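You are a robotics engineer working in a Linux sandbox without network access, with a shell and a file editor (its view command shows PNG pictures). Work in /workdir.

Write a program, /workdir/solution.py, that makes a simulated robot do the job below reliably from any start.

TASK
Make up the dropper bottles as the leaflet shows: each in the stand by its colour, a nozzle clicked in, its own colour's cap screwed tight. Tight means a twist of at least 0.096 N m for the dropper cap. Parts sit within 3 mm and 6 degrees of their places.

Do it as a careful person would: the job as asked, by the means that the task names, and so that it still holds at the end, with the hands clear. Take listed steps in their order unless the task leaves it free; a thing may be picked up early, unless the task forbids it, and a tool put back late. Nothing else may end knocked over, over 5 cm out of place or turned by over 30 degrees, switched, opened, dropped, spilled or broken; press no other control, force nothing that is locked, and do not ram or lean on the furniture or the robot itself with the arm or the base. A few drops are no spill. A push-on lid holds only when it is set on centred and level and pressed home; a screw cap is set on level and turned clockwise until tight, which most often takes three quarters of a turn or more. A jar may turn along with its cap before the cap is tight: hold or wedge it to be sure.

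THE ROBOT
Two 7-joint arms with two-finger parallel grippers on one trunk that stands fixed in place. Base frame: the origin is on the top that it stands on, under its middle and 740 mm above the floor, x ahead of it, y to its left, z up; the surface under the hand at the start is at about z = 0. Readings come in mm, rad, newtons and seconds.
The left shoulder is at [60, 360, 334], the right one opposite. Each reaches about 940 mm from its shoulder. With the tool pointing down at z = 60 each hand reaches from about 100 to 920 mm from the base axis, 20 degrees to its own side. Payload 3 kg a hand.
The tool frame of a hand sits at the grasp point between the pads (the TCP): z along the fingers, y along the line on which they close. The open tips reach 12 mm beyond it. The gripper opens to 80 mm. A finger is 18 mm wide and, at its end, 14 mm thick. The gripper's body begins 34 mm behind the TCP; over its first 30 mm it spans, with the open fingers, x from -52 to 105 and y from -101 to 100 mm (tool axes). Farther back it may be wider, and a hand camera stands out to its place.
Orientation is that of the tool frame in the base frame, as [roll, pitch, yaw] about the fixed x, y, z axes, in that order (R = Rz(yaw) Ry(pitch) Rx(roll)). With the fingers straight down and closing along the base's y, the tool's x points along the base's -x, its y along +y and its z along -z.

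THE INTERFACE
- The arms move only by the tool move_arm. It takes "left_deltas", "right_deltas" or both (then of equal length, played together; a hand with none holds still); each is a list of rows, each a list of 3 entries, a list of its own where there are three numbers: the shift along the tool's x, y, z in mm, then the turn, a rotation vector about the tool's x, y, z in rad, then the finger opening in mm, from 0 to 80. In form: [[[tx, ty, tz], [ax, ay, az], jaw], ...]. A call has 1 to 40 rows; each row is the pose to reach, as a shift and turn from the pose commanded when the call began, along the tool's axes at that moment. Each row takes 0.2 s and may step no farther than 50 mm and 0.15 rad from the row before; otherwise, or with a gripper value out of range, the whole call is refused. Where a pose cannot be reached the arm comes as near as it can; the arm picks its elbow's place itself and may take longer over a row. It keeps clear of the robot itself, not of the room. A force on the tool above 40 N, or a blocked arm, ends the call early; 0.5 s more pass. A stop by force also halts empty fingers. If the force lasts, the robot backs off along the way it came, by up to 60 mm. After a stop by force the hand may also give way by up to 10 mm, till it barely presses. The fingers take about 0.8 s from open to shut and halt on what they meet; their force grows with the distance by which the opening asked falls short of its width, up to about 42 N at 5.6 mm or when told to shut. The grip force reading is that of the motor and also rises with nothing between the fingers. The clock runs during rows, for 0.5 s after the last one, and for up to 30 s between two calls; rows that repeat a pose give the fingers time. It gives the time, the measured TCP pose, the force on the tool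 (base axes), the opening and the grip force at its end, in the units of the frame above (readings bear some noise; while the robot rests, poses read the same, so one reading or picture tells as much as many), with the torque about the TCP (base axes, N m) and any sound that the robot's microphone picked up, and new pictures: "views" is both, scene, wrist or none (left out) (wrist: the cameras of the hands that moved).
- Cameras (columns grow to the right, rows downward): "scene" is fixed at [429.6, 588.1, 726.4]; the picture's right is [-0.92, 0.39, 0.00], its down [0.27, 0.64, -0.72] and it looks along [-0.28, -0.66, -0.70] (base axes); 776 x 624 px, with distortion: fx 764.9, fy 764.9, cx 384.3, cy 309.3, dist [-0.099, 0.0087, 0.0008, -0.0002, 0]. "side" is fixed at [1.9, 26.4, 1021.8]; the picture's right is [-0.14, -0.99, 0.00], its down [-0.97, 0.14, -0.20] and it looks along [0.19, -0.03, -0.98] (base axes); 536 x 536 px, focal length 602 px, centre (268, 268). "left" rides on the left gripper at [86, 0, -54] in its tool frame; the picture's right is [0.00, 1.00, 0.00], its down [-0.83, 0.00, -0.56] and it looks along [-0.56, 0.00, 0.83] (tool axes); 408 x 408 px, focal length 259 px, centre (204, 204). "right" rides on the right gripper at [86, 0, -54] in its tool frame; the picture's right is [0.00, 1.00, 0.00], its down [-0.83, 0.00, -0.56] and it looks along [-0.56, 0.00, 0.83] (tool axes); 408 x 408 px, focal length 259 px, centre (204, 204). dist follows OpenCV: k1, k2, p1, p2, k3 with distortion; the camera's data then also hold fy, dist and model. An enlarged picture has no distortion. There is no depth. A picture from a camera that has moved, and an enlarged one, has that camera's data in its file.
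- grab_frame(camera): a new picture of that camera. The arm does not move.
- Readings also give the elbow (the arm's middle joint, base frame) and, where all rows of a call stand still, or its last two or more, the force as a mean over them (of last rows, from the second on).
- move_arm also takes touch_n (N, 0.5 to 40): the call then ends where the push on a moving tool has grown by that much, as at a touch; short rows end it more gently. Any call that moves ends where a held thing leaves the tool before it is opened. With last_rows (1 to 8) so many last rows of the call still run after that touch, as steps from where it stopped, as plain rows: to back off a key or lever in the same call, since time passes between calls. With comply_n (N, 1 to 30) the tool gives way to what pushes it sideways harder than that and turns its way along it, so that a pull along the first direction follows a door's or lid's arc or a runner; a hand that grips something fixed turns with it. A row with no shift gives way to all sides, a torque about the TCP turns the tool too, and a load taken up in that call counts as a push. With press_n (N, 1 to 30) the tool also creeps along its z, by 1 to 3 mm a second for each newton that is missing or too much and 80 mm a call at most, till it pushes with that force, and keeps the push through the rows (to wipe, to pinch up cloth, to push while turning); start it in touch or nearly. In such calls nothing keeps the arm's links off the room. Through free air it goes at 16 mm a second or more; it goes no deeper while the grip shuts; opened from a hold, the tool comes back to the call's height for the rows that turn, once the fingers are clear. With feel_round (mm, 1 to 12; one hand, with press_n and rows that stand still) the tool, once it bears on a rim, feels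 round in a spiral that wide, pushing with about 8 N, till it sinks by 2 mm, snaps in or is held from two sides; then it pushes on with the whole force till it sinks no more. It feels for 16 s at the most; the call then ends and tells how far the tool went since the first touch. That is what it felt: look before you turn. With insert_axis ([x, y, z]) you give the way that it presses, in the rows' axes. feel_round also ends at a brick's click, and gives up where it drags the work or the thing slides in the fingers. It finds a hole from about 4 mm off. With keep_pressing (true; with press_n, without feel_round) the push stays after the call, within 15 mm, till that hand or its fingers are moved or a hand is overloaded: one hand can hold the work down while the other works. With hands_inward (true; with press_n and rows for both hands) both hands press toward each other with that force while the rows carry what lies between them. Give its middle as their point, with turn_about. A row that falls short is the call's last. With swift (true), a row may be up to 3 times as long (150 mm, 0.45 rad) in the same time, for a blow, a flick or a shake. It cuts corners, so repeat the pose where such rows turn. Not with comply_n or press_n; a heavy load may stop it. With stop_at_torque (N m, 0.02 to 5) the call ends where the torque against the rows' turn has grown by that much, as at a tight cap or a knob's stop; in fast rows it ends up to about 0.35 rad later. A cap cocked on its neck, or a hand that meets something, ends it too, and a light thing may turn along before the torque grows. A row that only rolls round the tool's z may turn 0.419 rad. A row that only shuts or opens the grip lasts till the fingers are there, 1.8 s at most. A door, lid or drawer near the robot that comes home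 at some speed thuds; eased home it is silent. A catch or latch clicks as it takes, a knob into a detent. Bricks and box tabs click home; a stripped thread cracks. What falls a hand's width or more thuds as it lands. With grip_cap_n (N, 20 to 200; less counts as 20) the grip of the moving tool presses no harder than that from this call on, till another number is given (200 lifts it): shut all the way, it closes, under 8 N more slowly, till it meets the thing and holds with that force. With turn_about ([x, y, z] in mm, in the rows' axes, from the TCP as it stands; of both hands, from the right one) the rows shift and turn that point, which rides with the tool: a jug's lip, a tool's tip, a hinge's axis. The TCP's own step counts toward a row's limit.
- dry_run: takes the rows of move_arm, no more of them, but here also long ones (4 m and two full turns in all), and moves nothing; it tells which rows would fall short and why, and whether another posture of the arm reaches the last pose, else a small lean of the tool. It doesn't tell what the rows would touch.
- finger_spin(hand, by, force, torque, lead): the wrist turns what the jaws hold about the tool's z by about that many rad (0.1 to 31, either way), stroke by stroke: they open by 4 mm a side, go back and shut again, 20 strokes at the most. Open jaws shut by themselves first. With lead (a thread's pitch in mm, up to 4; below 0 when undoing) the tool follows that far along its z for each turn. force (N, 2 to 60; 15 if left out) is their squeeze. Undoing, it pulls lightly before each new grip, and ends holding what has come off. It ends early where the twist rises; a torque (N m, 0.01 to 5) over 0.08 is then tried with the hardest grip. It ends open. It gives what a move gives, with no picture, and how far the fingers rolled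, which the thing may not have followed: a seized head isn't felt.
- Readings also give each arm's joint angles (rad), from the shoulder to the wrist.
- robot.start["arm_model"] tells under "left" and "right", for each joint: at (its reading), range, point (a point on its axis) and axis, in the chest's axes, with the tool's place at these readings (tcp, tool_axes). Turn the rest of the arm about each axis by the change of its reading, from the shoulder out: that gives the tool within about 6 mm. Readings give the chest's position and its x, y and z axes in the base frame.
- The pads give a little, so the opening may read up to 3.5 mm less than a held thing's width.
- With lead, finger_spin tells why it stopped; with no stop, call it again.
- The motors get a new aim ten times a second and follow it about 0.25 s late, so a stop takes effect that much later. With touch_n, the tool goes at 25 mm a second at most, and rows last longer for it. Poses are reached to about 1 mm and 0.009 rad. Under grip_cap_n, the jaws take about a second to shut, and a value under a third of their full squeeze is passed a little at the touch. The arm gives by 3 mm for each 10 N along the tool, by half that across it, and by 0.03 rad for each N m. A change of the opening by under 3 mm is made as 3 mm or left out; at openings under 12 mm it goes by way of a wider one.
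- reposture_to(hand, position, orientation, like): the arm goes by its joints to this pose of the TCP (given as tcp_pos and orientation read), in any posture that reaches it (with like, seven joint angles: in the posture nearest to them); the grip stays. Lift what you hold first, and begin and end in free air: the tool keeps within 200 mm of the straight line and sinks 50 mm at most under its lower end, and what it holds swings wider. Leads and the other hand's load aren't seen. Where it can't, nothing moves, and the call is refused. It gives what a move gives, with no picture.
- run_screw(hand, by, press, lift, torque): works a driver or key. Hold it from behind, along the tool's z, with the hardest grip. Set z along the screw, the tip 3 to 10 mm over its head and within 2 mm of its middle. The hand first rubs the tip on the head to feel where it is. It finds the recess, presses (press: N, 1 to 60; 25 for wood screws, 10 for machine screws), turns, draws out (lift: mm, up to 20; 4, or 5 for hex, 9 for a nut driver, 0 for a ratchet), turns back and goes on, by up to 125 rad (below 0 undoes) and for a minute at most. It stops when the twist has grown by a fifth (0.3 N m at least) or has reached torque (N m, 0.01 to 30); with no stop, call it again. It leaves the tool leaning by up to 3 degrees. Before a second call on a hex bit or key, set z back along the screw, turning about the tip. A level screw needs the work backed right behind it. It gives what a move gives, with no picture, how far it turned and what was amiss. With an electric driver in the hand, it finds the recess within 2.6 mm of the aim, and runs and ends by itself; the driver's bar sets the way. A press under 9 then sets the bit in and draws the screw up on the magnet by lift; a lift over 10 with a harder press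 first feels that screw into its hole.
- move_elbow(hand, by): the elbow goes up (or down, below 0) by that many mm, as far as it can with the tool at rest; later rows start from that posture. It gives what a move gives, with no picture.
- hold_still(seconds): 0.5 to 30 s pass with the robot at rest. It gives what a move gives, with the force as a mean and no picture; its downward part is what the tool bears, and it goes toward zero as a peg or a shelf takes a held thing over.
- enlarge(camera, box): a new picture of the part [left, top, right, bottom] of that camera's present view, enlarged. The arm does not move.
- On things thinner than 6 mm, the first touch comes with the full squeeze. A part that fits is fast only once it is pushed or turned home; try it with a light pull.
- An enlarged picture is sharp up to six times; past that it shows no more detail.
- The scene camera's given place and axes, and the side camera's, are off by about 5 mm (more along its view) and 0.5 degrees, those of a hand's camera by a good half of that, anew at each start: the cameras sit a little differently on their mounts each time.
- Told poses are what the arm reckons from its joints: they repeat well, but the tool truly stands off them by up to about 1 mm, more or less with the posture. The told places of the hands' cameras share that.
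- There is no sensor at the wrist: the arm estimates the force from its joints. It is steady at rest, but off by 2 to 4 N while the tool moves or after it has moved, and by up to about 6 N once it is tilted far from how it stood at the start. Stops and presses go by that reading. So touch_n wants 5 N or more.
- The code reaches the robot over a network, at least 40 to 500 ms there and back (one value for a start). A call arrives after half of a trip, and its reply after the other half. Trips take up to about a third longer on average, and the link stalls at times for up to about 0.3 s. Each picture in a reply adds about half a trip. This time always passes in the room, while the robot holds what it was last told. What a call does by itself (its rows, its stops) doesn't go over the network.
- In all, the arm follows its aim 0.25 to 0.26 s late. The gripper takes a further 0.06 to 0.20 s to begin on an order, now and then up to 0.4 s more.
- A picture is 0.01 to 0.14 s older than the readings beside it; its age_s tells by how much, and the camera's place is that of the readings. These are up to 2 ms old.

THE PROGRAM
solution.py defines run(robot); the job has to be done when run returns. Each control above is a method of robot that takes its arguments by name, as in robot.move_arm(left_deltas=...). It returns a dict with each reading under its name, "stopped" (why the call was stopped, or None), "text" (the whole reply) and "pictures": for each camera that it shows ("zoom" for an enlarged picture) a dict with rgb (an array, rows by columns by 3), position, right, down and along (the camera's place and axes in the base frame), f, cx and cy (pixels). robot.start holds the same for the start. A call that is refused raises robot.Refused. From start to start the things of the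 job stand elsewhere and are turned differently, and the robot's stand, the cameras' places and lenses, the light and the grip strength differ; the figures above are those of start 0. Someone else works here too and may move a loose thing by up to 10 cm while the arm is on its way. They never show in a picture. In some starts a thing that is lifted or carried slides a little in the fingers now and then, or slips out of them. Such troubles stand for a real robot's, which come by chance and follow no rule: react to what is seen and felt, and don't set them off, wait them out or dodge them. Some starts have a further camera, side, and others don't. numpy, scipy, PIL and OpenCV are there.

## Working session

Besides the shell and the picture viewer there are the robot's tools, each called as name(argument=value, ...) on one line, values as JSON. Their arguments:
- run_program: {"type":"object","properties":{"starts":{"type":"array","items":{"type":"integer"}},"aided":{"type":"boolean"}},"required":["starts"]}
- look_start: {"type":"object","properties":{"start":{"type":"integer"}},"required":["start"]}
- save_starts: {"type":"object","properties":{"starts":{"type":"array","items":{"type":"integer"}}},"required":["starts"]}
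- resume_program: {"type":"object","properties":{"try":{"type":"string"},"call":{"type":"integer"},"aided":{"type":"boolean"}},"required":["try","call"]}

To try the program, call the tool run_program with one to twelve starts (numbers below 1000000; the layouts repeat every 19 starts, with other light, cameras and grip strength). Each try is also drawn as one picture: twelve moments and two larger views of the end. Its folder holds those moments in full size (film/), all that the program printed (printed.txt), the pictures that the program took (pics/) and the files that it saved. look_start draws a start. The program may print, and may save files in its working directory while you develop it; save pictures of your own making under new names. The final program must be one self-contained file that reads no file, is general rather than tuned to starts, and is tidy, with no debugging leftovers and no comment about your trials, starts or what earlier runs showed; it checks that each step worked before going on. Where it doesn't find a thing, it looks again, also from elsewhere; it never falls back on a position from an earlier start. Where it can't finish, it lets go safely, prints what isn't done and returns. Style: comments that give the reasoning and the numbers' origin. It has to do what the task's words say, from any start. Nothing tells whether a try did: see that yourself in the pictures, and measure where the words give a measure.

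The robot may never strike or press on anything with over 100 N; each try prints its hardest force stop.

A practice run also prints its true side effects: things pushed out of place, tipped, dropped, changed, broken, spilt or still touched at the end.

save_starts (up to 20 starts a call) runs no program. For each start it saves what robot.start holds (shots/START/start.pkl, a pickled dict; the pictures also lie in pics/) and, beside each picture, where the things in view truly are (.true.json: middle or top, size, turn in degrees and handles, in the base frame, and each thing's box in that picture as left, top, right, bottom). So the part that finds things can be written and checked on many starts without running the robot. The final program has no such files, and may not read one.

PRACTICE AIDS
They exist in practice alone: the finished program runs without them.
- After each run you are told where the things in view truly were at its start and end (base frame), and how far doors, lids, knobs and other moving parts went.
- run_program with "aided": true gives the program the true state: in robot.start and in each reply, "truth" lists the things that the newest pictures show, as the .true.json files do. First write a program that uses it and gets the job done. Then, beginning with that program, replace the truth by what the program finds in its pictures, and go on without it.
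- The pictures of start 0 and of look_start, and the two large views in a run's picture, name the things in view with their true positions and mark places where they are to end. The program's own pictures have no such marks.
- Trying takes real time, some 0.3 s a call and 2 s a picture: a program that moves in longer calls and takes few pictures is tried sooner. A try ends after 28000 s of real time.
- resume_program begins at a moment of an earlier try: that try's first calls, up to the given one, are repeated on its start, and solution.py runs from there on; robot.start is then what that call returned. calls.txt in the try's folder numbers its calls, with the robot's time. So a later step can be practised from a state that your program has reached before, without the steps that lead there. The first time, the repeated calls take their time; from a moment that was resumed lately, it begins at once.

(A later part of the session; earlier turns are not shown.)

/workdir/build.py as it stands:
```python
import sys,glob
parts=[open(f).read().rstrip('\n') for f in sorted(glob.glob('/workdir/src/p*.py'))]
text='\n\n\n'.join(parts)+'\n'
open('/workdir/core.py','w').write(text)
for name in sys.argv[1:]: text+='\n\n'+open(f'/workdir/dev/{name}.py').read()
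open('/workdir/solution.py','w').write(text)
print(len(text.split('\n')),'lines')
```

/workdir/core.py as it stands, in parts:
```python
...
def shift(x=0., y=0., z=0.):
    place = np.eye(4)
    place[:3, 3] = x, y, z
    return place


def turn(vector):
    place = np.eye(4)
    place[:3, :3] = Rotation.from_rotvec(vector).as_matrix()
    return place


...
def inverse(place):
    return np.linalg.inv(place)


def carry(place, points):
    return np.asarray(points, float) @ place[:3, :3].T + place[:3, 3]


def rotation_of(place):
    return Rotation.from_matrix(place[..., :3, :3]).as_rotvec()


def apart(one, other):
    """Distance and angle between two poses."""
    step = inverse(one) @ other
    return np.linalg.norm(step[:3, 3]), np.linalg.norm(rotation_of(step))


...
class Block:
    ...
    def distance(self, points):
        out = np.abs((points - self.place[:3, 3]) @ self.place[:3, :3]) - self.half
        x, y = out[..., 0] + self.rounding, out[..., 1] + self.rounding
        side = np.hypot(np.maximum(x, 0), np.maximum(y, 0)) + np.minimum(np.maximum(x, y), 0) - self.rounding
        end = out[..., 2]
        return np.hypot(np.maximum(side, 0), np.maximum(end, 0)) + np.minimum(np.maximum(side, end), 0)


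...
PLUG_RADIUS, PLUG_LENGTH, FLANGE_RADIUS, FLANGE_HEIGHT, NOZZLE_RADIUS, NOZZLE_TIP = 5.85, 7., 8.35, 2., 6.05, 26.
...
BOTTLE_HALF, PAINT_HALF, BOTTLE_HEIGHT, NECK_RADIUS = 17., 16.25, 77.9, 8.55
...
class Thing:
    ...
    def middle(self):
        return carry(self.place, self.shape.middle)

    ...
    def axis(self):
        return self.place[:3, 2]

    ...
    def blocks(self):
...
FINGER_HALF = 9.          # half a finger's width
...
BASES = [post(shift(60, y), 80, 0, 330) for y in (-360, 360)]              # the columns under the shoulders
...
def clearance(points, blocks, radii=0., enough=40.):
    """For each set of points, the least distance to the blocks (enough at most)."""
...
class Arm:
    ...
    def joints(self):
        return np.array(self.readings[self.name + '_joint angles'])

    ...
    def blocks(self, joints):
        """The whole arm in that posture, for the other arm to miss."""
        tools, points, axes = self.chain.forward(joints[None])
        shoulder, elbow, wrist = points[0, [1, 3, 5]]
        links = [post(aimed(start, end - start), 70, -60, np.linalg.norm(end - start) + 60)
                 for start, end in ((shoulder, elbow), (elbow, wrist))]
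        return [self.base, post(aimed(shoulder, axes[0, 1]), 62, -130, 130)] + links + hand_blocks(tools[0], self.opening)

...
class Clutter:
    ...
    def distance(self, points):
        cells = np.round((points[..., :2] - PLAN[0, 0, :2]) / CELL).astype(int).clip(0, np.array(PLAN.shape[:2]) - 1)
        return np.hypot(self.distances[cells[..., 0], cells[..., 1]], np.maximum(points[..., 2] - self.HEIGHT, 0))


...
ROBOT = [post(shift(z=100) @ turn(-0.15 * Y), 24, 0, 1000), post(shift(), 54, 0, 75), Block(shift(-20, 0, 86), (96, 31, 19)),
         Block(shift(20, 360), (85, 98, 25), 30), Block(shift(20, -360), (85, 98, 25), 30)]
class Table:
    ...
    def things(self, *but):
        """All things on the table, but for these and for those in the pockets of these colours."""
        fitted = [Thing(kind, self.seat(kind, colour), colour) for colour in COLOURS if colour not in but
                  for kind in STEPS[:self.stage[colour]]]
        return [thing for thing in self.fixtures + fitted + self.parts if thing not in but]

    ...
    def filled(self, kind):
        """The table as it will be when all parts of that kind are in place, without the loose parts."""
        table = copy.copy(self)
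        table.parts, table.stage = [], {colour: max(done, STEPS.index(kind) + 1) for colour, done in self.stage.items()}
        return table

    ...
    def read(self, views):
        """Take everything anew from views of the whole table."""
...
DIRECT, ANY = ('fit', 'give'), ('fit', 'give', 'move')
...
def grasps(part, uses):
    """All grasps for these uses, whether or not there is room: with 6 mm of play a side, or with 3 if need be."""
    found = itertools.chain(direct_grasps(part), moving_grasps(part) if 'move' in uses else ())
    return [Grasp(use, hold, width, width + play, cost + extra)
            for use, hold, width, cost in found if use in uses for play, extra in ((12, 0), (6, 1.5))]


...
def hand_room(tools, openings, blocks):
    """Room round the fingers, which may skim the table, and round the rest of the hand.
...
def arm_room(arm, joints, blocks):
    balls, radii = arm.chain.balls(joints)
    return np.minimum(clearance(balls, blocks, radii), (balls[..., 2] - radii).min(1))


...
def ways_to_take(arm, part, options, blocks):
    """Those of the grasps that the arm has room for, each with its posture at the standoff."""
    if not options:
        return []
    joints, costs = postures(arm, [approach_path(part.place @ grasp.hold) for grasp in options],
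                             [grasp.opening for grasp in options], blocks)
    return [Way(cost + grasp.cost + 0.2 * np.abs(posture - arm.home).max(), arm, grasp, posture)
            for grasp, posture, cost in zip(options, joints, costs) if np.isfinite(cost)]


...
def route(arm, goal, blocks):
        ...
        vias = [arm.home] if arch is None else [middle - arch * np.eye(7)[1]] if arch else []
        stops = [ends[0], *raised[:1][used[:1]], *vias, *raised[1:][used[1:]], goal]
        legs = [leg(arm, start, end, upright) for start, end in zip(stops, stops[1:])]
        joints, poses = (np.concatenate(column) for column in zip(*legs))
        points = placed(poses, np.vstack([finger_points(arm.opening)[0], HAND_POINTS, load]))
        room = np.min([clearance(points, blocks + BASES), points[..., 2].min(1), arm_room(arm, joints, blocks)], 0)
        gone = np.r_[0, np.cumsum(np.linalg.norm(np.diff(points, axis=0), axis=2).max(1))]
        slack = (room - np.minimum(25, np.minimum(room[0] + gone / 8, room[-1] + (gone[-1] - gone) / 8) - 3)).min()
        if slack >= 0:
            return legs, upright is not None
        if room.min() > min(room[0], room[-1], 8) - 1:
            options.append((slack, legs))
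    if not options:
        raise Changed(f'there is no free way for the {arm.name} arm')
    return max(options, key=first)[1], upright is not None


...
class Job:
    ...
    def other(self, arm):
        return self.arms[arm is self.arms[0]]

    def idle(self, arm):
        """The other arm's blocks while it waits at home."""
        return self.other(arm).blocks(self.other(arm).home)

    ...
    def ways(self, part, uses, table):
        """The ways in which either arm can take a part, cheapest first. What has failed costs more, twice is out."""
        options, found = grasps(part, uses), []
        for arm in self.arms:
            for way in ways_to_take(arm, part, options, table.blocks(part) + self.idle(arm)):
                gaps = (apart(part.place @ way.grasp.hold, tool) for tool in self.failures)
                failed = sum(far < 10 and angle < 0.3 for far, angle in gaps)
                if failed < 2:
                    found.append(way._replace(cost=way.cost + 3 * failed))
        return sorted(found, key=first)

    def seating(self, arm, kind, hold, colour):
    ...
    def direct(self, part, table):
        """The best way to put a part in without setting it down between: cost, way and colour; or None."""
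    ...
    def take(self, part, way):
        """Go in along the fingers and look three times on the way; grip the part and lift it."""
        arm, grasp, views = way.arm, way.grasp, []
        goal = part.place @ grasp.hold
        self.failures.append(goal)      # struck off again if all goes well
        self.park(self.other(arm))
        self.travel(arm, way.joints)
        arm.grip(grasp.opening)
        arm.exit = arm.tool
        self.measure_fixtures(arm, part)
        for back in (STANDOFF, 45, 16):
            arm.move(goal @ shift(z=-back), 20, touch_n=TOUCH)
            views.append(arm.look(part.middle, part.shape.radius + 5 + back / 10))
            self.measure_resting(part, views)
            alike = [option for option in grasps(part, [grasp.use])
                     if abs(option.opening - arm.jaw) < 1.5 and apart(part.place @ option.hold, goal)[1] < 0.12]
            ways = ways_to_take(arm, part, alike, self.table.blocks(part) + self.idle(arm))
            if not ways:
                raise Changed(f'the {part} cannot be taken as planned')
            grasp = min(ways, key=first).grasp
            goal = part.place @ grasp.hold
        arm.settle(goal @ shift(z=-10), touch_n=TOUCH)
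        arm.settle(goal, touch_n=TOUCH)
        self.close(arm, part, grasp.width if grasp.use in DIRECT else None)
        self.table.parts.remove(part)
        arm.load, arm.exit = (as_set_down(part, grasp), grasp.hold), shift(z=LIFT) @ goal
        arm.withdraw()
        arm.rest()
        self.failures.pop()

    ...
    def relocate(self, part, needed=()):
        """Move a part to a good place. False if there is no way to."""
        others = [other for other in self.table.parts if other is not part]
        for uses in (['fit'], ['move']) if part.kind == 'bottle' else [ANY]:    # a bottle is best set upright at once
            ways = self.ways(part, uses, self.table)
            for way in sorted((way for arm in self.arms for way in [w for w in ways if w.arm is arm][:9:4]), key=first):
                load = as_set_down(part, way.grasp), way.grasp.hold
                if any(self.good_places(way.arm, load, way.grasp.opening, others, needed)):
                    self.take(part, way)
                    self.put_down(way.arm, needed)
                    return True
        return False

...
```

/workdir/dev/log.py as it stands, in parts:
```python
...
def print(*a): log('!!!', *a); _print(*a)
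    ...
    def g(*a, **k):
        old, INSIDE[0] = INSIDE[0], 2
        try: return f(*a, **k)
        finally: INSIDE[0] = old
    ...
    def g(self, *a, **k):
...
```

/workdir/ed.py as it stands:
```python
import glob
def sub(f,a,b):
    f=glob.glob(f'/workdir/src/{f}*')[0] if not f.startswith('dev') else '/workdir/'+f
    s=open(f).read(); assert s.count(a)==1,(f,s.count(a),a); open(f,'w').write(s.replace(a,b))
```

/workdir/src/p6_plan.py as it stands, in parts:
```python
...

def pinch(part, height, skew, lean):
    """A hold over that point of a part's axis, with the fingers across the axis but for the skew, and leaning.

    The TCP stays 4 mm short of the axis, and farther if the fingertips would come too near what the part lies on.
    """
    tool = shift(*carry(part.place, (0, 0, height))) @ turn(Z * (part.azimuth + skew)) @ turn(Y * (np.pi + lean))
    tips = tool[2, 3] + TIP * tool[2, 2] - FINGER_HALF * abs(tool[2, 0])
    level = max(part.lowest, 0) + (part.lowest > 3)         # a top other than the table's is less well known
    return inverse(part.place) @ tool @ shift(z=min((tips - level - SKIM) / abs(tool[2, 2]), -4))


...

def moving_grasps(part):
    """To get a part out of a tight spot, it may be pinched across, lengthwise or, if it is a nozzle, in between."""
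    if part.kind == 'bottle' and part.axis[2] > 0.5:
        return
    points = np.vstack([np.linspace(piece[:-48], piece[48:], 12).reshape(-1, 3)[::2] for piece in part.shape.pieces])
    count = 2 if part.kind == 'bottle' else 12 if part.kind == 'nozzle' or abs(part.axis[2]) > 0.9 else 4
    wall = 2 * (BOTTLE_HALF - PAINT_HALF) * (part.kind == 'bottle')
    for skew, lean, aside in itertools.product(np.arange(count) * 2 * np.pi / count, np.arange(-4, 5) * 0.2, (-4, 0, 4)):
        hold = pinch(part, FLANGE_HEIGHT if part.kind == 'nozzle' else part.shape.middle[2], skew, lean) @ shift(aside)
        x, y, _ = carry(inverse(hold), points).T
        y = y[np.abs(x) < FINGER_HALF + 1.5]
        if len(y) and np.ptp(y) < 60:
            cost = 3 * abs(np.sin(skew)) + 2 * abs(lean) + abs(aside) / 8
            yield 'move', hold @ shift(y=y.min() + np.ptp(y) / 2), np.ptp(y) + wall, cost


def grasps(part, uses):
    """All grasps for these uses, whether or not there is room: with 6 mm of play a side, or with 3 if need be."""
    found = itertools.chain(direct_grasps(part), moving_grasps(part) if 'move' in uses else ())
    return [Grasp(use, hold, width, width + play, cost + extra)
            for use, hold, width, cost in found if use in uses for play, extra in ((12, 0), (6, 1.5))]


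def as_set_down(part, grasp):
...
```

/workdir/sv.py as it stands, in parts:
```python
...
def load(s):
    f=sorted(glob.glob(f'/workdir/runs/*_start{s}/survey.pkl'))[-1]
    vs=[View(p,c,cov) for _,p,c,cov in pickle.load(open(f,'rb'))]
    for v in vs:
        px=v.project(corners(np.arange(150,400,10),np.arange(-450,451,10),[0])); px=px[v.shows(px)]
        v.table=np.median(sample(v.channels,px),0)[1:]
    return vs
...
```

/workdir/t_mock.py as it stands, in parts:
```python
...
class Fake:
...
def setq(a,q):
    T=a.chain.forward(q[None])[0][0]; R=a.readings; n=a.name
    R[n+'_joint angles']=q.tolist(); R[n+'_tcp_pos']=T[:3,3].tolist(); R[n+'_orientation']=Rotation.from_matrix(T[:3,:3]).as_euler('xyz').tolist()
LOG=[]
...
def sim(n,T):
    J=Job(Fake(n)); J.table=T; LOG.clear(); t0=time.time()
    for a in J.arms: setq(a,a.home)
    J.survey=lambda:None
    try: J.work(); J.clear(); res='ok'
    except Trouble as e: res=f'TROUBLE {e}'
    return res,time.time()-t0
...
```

```bash
cd /workdir && cat /tmp/o0.txt | head -12| cut -c1-150; cat > /tmp/x.py <<'E'
from t_mock import *
s=16
T=pickle.load(open(f'v/world{s}.pkl','rb')); J=Job(Fake(s)); J.table=T
for a in J.arms: setq(a,a.home)
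print('stand',T.stand.place[:2,3],T.stand.place[:2,0],'holder',T.holder.place[:2,3],T.holder.place[:2,0],'leaf',T.leaflet.place[:2,3])
for p in T.parts:
    W=J.ways(p,ANY,T); d=J.direct(p,T.filled(p.kind)); d2=J.direct(p,T)
    print(p,p.middle.round(),p.axis,Counter((w.arm.name,w.grasp.use) for w in W),d and round(d[0],1),d2 and round(d2[0],1))
E
PYTHONPATH=.:$PYTHONPATH python /tmp/x.py
```

```text
== 16 TROUBLE there is no way to take the nozzle 24 
   nozzle[ 306. -110.] l:move/25/3.4 >>>>PUT[ 300. -360.] 
   yellow bottle[325. 252.] r:fit/34/0.3 >>
   blue bottle[232. 331.] r:fit/34/1.5 >
   red bottle[159. 450.] l:fit/17/8.4 >>>
   nozzle[ 300. -360.] l:give/12/0.3 >meet[390.  10. 106.] >>>>>>
== 15 ok 26 
   nozzle[460.  28.] r:move/33/3.7 >>>>PUT[ 380. -240.] 
   nozzle[ 97. 127.] r:move/19/1.8 >>>>PUT[ 300. -120.] 
   yellow cap[110. -22.] r:move/43/8.0 >>>PUT[ 220. -240.] 
   blue bottle[281. 375.] r:fit/34/0.3 >
   yellow bottle[386. 334.] r:fit/34/0.3 >
stand [231.33  80.3 ] [ 0.12 -0.99] holder [281.28 -75.13] [ 1. -0.] leaf [453.4  115.59]
red cap [ 398. -151.   13.] [ 0.74 -0.67 -0.  ] Counter({('left', 'move'): 64, ('right', 'move'): 58, ('left', 'give'): 4, ('right', 'give'): 2}) 1.9 1.9
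nozzle [ 306. -110.    6.] [ 0.83  0.5  -0.27] Counter({('left', 'move'): 24, ('right', 'move'): 20}) None None
blue cap [ 292. -194.   13.] [0.35 0.94 0.  ] Counter({('left', 'move'): 106, ('right', 'move'): 42, ('left', 'give'): 2}) 8.7 8.7
red bottle [159. 450.  39.] [-0.01  0.    1.  ] Counter({('left', 'fit'): 14}) 8.8 8.8
nozzle [126.   5.   5.] [ 0.87  0.41 -0.27] Counter() None None
yellow cap [ 151. -153.   13.] [ 0.76 -0.65 -0.  ] Counter({('left', 'move'): 86, ('right', 'move'): 6, ('left', 'give'): 4}) 0.4 0.4
nozzle [322. -42.   6.] [-0.93 -0.26 -0.27] Counter() None None
blue bottle [232. 331.  38.] [0. 0. 1.] Counter({('right', 'fit'): 26, ('left', 'fit'): 12}) 2.6 3.3
yellow bottle [325. 252.  38.] [ 0.   -0.01  1.  ] Counter({('right', 'fit'): 126, ('left', 'fit'): 72}) 1.4 1.4
```

```bash
cd /workdir && cat > /tmp/x.py <<'E'
from t_mock import *
s=16
T=pickle.load(open(f'v/world{s}.pkl','rb')); J=Job(Fake(s)); J.table=T
for a in J.arms: setq(a,a.home)
for p in T.parts:
    if J.ways(p,ANY,T): continue
    G=grasps(p,ANY); tools=[p.place@g.hold for g in G]; op=[g.opening for g in G]
    print(p,p.middle,len(G),'clutter',T.clutter.distance(p.middle))
    f,h=hand_room(tools,op,T.blocks(p)); print(' f>1.5',(f>1.5).sum(),'h>4',(h>4).sum(),'both',((f>1.5)&(h>4)).sum(),f.max(),h.max())
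    for name,bl in [('robot',ROBOT),('clutter',[T.clutter]),('leaflet',T.leaflet.blocks())]+[(str(t),t.blocks()) for t in T.things(p)]:
        f,h=hand_room(tools,op,bl); n=((f>1.5)&(h>4)).sum()
        print('   ',name,n,end=';')
    print()
    for a in J.arms: print(a.name,len(ways_to_take(a,p,G,[])),len(ways_to_take(a,p,G,J.idle(a))),len(ways_to_take(a,p,G,ROBOT)))
E
PYTHONPATH=.:$PYTHONPATH python /tmp/x.py; ls runs/037_start16/pics | head -3; ls shots/16/pics
```

```text
nozzle [125.97   5.29   5.21] 652 clutter 507.3576965332031
 f>1.5 460 h>4 2 both 0 40.0 5.6406541078774755
    robot 22;    clutter 364;    leaflet 364;    stand 292;    holder 354;    red cap 364;    nozzle 364;    blue cap 364;    red bottle 364;    yellow cap 364;    nozzle 364;    blue bottle 364;    yellow bottle 364;
left 302 294 20
right 292 276 20
nozzle [322.05 -42.46   6.05] 652 clutter 360.0
 f>1.5 0 h>4 362 both 0 0.664328378265008 20.0
    robot 364;    clutter 364;    leaflet 364;    stand 304;    holder 0;    red cap 356;    nozzle 348;    blue cap 364;    red bottle 364;    nozzle 364;    yellow cap 364;    blue bottle 364;    yellow bottle 364;
left 334 334 334
right 322 322 322
000_left.json
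000_left.png
000_right.json
000_left.json
000_left.png
000_left.true.json
000_right.json
000_right.png
000_right.true.json
000_scene.json
000_scene.png
000_scene.true.json
000_side.json
000_side.png
000_side.true.json
```

```bash
cd /workdir && cat > /tmp/e.py <<'E'
from ed import sub
sub('p6', "def pinch(part, height, skew, lean):", "def pinch(part, height, skew, lean, aside=0.):")
sub('p6', '''    tool = shift(*carry(part.place, (0, 0, height))) @ turn(Z * (part.azimuth + skew)) @ turn(Y * (np.pi + lean))
''', '''    tool = shift(*carry(part.place, (0, 0, height))) @ turn(Z * (part.azimuth + skew))
    tool = tool @ shift(aside) @ turn(Y * (np.pi + lean))
''')
s=open('src/p6_plan.py').read()
a=s.index('def moving_grasps(part):'); b=s.index('def grasps(part, uses):')
s=s[:a]+'''def moving_grasps(part):
    """To get a part out of a tight spot, it may be pinched across or lengthwise, or within 0.27 rad of that.

    A nozzle, and whatever stands upright, may be pinched from any side.
    """
    if part.kind == 'bottle' and part.axis[2] > 0.9:
        return
    points = np.vstack([np.linspace(piece[:-48], piece[48:], 12).reshape(-1, 3)[::2] for piece in part.shape.pieces])
    skews = [skew for skew in np.arange(48) * np.pi / 24
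             if part.kind == 'nozzle' or abs(part.axis[2]) > 0.9 or abs(np.sin(2 * skew)) < 0.52]
    leans = [sign * lean for lean in (0.1, 0.2, 0.3, 0.45, 0.6, 0.8) for sign in (-1, 1)] + [0]
    height = FLANGE_HEIGHT if part.kind == 'nozzle' else part.shape.middle[2]
    wall = 2 * (BOTTLE_HALF - PAINT_HALF) * (part.kind == 'bottle')
    for skew, lean, aside in itertools.product(skews, leans, (-5, 0, 5)):
        hold = pinch(part, height, skew, lean, aside)
        x, y, _ = carry(inverse(hold), points).T
        y = y[np.abs(x) < FINGER_HALF + 1.5]
        if len(y) and np.ptp(y) < 60:
            cost = 3 * abs(np.sin(skew)) + abs(np.sin(2 * skew)) + 2 * abs(lean) + abs(aside) / 8
            yield 'move', hold @ shift(y=y.min() + np.ptp(y) / 2), np.ptp(y) + wall, cost


'''+s[b:]
open('src/p6_plan.py','w').write(s)
sub('p7', '''        options, found = grasps(part, uses), []
        for arm in self.arms:
            for way in ways_to_take(arm, part, options, table.blocks(part) + self.idle(arm)):
                gaps = (apart(part.place @ way.grasp.hold, tool) for tool in self.failures)
                failed = sum(far < 10 and angle < 0.3 for far, angle in gaps)
                if failed < 2:
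                    found.append(way._replace(cost=way.cost + 3 * failed))
        return sorted(found, key=first)
''', '''        options, found = sorted(grasps(part, uses), key=lambda grasp: grasp.cost), []
        for start in range(0, len(options), 300):
            if len(found) > 30 and found[30].cost < options[start].cost:
                break
            for arm in self.arms:
                for way in ways_to_take(arm, part, options[start:start + 300], table.blocks(part) + self.idle(arm)):
                    gaps = (apart(part.place @ way.grasp.hold, tool) for tool in self.failures)
                    failed = sum(far < 10 and angle < 0.3 for far, angle in gaps)
                    if failed < 2:
                        found.append(way._replace(cost=way.cost + 3 * failed))
            found.sort(key=first)
        return found
''')
sub('p7', "[w for w in ways if w.arm is arm][:9:4]", "[w for w in ways if w.arm is arm][:17:8]")
sub('p7', '''                     if abs(option.opening - arm.jaw) < 1.5 and apart(part.place @ option.hold, goal)[1] < 0.12]
''', '''                     if abs(option.opening - arm.jaw) < 1.5 and turned_by(part.place @ option.hold, goal) < 0.15]
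''')
sub('p1', '''def apart(one, other):
    """Distance and angle between two poses."""
    step = inverse(one) @ other
    return np.linalg.norm(step[:3, 3]), np.linalg.norm(rotation_of(step))
''', '''def turned_by(one, other):
    return np.arccos(min(((one[:3, :3] * other[:3, :3]).sum() - 1) / 2, 1).clip(-1))


def apart(one, other):
    """Distance and angle between two poses."""
    return np.linalg.norm(one[:3, 3] - other[:3, 3]), turned_by(one, other)
''')
sub('p1', "np.arccos(min(((one[:3, :3] * other[:3, :3]).sum() - 1) / 2, 1).clip(-1))", "np.arccos(np.clip(((one[:3, :3] * other[:3, :3]).sum() - 1) / 2, -1, 1))")
E
PYTHONPATH=.:$PYTHONPATH python /tmp/e.py; python build.py log; (timeout 520 python t_mock.py q 16 15 12 13 14 17 19 22 23 > /tmp/o0.txt 2>&1 & timeout 520 python t_mock.py q 35 24 26 27 29 30 33 34 37 > /tmp/o1.txt 2>&1; wait); cat /tmp/o0.txt /tmp/o1.txt | cut -c1-150
```

```text
2182 lines
== 35 ok 36 
   nozzle[322. -42.] l:move/33/5.1 >>>>PUT[ 340. -360.] 
   nozzle[127.   6.] r:move/17/6.7 >>>>>PUT[380.  80.] 
   nozzle[ 306. -109.] l:move/24/4.4 >>>>>PUT[ 420. -280.] 
== 24 ok 27 
   nozzle[426. -48.] r:move/17/1.8 >>>>>PUT[ 420. -320.] 
== 26 ok 22 
== 27 ok 31 
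   nozzle[356. -54.] l:move/32/3.8 >>>>PUT[ 340. -360.] 
== 29 ok 27 
   nozzle[ 438. -164.] l:move/33/3.2 >>>>>PUT[460. 200.] 
== 30 ok 28 
   red cap[ 527. -289.] l:move/46/4.8 >>>>>>PUT[300. 320.] 
== 33 ok 36 
   nozzle[ 369. -183.] l:move/31/3.7 >>>>>PUT[340. 120.] 
   blue cap[ 413. -222.] l:move/32/2.0 >>>>PUT[340. 280.] 
   red cap[ 346. -382.] l:move/26/0.4 >>>PUT[ 380. -360.] 
   yellow cap[ 248. -322.] l:move/28/1.4 >>PUT[ 260. -360.] 
   nozzle[ 154. -245.] l:move/31/4.3 >>>>PUT[340.  40.] 
== 34 ok 31 
   yellow cap[110. -21.] l:move/43/6.9 >>>>PUT[ 260. -240.] 
   nozzle[460.  30.] r:move/33/3.7 >>>>>PUT[ 420. -240.] 
   nozzle[ 97. 128.] r:move/17/2.4 >>>>PUT[ 300. -120.] 
== 37 ok 40 
   nozzle[ 263. -169.] l:move/17/0.3 >>>PUT[ 260. -360.] 
   nozzle[ 342. -179.] l:move/23/3.5 >>>PUT[380. 200.] 
```

```bash
cd /workdir; cat /tmp/o0.txt | head -3; (timeout 300 python -u t_mock.py q 16 15 12 13 > /tmp/o0.txt 2>&1 & timeout 300 python -u t_mock.py q 14 17 19 22 23 > /tmp/o1.txt 2>&1; wait); cat /tmp/o0.txt /tmp/o1.txt | cut -c1-150
```

```text
== 16 ok 31 
   nozzle[ 306. -110.] l:move/22/4.2 >>>>PUT[ 300. -360.] 
   nozzle[126.   5.] r:move/17/6.9 >>>>PUT[ 420. -320.] 
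   nozzle[322. -42.] l:move/33/5.0 >>>>PUT[380.  40.] 
== 15 ok 28 
   nozzle[460.  28.] r:move/33/3.7 >>>>PUT[ 380. -240.] 
   nozzle[ 97. 127.] r:move/17/2.5 >>>>PUT[ 300. -120.] 
   yellow cap[110. -22.] l:move/43/6.8 >>>>>PUT[ 260. -280.] 
== 12 ok 28 
   nozzle[470. -22.] r:move/17/2.5 >>>>PUT[ 260. -280.] 
   nozzle[107.  34.] r:move/31/7.3 >>>>PUT[ 380. -360.] 
== 13 ok 25 
   nozzle[ 430. -138.] l:move/19/3.2 >>>>>PUT[ 260. -360.] 
   nozzle[221. -94.] l:move/17/0.3 >>PUT[220. -80.] 
== 14 ok 36 
   red cap[ 346. -383.] l:move/26/0.4 >>>PUT[ 380. -360.] 
   nozzle[ 369. -184.] l:move/31/3.7 >>>>PUT[340. 120.] 
   nozzle[ 154. -246.] l:move/32/4.4 >>>PUT[340. 280.] 
   yellow cap[ 248. -323.] l:move/28/1.3 >>>>PUT[ 260. -360.] 
   blue cap[ 413. -223.] l:move/32/2.0 >>>>PUT[380.  40.] 
```

```bash
cd /workdir && cat > /tmp/x.py <<'E'
from t_mock import *
import faulthandler,signal
def h(*a):
    print(' '.join(LOG).replace('> ','>')[:1500]); traceback.print_stack(limit=14); sys.exit()
signal.signal(signal.SIGALRM,h); signal.alarm(90)
print(sim(17,pickle.load(open('v/world17.pkl','rb'))))
E
PYTHONPATH=.:$PYTHONPATH python -u /tmp/x.py 2>&1 | grep -v '^    [a-z~^]' | cut -c1-170
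```

```text
   nozzle[169. -54.] l:move/17/0.4 >>PUT[220. -80.] 
   yellow cap[ 123. -226.] l:move/29/4.4 >PUT[ 123. -226.] 
   yellow cap[ 123. -226.] l:move/29/4.4 PUT[ 123. -226.] 
   yellow cap[ 123. -226.] l:move/29/4.4 PUT[ 123. -226.] 
   yellow cap[ 123. -226.] l:move/29/4.4
  File "/tmp/x.py", line 6, in <module>
  File "/workdir/t_mock.py", line 42, in sim
  File "/workdir/core.py", line 2053, in work
  File "/workdir/core.py", line 1691, in advance
  File "/workdir/core.py", line 1820, in relocate
  File "/workdir/t_mock.py", line 32, in pd
  File "/workdir/core.py", line 1832, in put_down
  File "/workdir/core.py", line 1497, in travel
  File "/workdir/core.py", line 1444, in route
  File "/workdir/core.py", line 660, in clearance
  File "/tmp/x.py", line 4, in h
```

```bash
cd /workdir && cat > /tmp/x.py <<'E'
from t_mock import *
import inspect
src=inspect.getsource(core.route).replace("        if slack >= 0:","""        if arm.load and arm.load[0].kind=='cap':
            k=room.argmin(); print(arch,height,len(legs),round(slack,1),'ends',room[[0,-1]],'min',round(room[k],1),k,len(room),poses[k][:3,3],'hand',clearance(points[k:k+1],blocks+BASES),'arm',arm_room(arm,joints[k:k+1],blocks),[round(float(clearance(points[k:k+1],[b])[0])) for b in blocks+BASES if clearance(points[k:k+1],[b])[0]<20], [i for i,b in enumerate(blocks+BASES) if clearance(points[k:k+1],[b])[0]<20],len(blocks))
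        if slack >= 0:""").replace("    if not options:","    print(tools[0]); sys.exit()\n    if not options:")
core.sys=sys; exec(src,core.__dict__)
print(sim(17,pickle.load(open('v/world17.pkl','rb'))))
E
PYTHONPATH=.:$PYTHONPATH timeout 100 python -u /tmp/x.py 2>&1 | cut -c1-190 | tail -26
```

```text
0 0 1 -68.2 ends [14.76 40.  ] min -45.2 9 44 [ 170.37 -280.45   61.72] hand [-45.17] arm [16.52] [-45, -45] [27, 39] 39
0 130 3 -70.0 ends [14.76 40.  ] min -45.0 35 66 [ 249.12 -326.33  142.36] hand [-20.81] arm [-44.96] [-21, -21] [27, 39] 39
0 180 3 -68.7 ends [14.76 40.  ] min -43.7 43 81 [ 224.47 -306.02  189.29] hand [-23.34] arm [-43.69] [-23, 15, 8, -23] [27, 28, 29, 39] 39
0 250 3 -83.1 ends [14.76 40.  ] min -58.1 47 92 [ 191.52 -281.44  256.15] hand [-58.13] arm [-36.24] [-29, -58, -14, -29] [27, 28, 29, 39] 39
0 340 3 -76.9 ends [14.76 40.  ] min -51.9 35 109 [ 122.1  -246.35  286.14] hand [-51.85] arm [-4.24] [-2, -52, 0, -2] [27, 28, 29, 39] 39
0.25 0 2 -78.7 ends [14.76 40.  ] min -53.7 7 48 [ 168.64 -296.3   121.29] hand [-53.72] arm [-11.31] [-54, -54] [27, 39] 39
0.25 130 4 -74.0 ends [14.76 40.  ] min -49.0 25 69 [ 199.49 -312.9   233.22] hand [-40.06] arm [-49.] [-40, -37, -29, -40] [27, 28, 29, 39] 39
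0.25 180 4 -82.8 ends [14.76 40.  ] min -57.8 37 83 [ 203.89 -304.67  287.02] hand [-57.83] arm [-30.71] [-32, -58, -26, -32] [27, 28, 29, 39] 39
0.25 250 4 -86.0 ends [14.76 40.  ] min -61.0 41 94 [ 161.99 -262.42  303.1 ] hand [-60.97] arm [-7.37] [-3, -61, -21, -3] [27, 28, 29, 39] 39
0.25 340 4 -76.9 ends [14.76 40.  ] min -51.9 35 110 [ 122.1  -246.35  286.14] hand [-51.85] arm [-4.24] [-2, -52, 0, -2] [27, 28, 29, 39] 39
0.5 0 2 -83.9 ends [14.76 40.  ] min -58.9 7 57 [ 161.15 -297.17  154.64] hand [-58.86] arm [-20.27] [-59, 11, -59] [27, 29, 39] 39
0.5 130 4 -81.8 ends [14.76 40.  ] min -56.8 22 77 [ 167.47 -289.38  238.66] hand [-56.79] arm [-27.74] [-46, -57, -12, -46] [27, 28, 29, 39] 39
0.5 180 4 -80.5 ends [14.76 40.  ] min -55.5 36 91 [ 182.45 -291.23  326.9 ] hand [-55.45] arm [-9.97] [0, -55, -22, 0] [27, 28, 29, 39] 39
0.5 250 4 -75.3 ends [14.76 40.  ] min -50.3 38 102 [ 135.61 -239.09  283.15] hand [-50.26] arm [8.81] [0, -50, 5, 0] [27, 28, 29, 39] 39
0.5 340 4 -76.9 ends [14.76 40.  ] min -51.9 35 117 [ 122.1  -246.35  286.14] hand [-51.85] arm [-4.24] [-2, -52, 0, -2] [27, 28, 29, 39] 39
None 0 2 -29.9 ends [14.76 40.  ] min -8.2 3 189 [ 164.19 -235.24   80.98] hand [-8.19] arm [34.46] [-8, -8] [27, 39] 39
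None 130 4 -27.7 ends [14.76 40.  ] min -2.7 18 203 [ 167.61 -229.06  151.4 ] hand [-2.75] arm [20.37] [-3, 20, -3] [27, 28, 39] 39
None 180 4 -47.1 ends [14.76 40.  ] min -22.1 32 216 [ 196.91 -220.57  208.24] hand [-22.06] arm [23.04] [16, -22, 16] [27, 28, 39] 39
None 250 4 -58.5 ends [14.76 40.  ] min -33.5 38 222 [ 151.63 -219.3   257.69] hand [-33.53] arm [22.49] [5, -34, 16, 5] [27, 28, 29, 39] 39
None 340 4 -76.9 ends [14.76 40.  ] min -51.9 35 231 [ 122.1  -246.35  286.14] hand [-51.85] arm [-4.24] [-2, -52, 0, -2] [27, 28, 29, 39] 39
[[   0.32   -0.92    0.22  121.92]
 [  -0.76   -0.39   -0.52 -223.4 ]
 [   0.56    0.     -0.83   55.99]
 [   0.      0.      0.      1.  ]]
```

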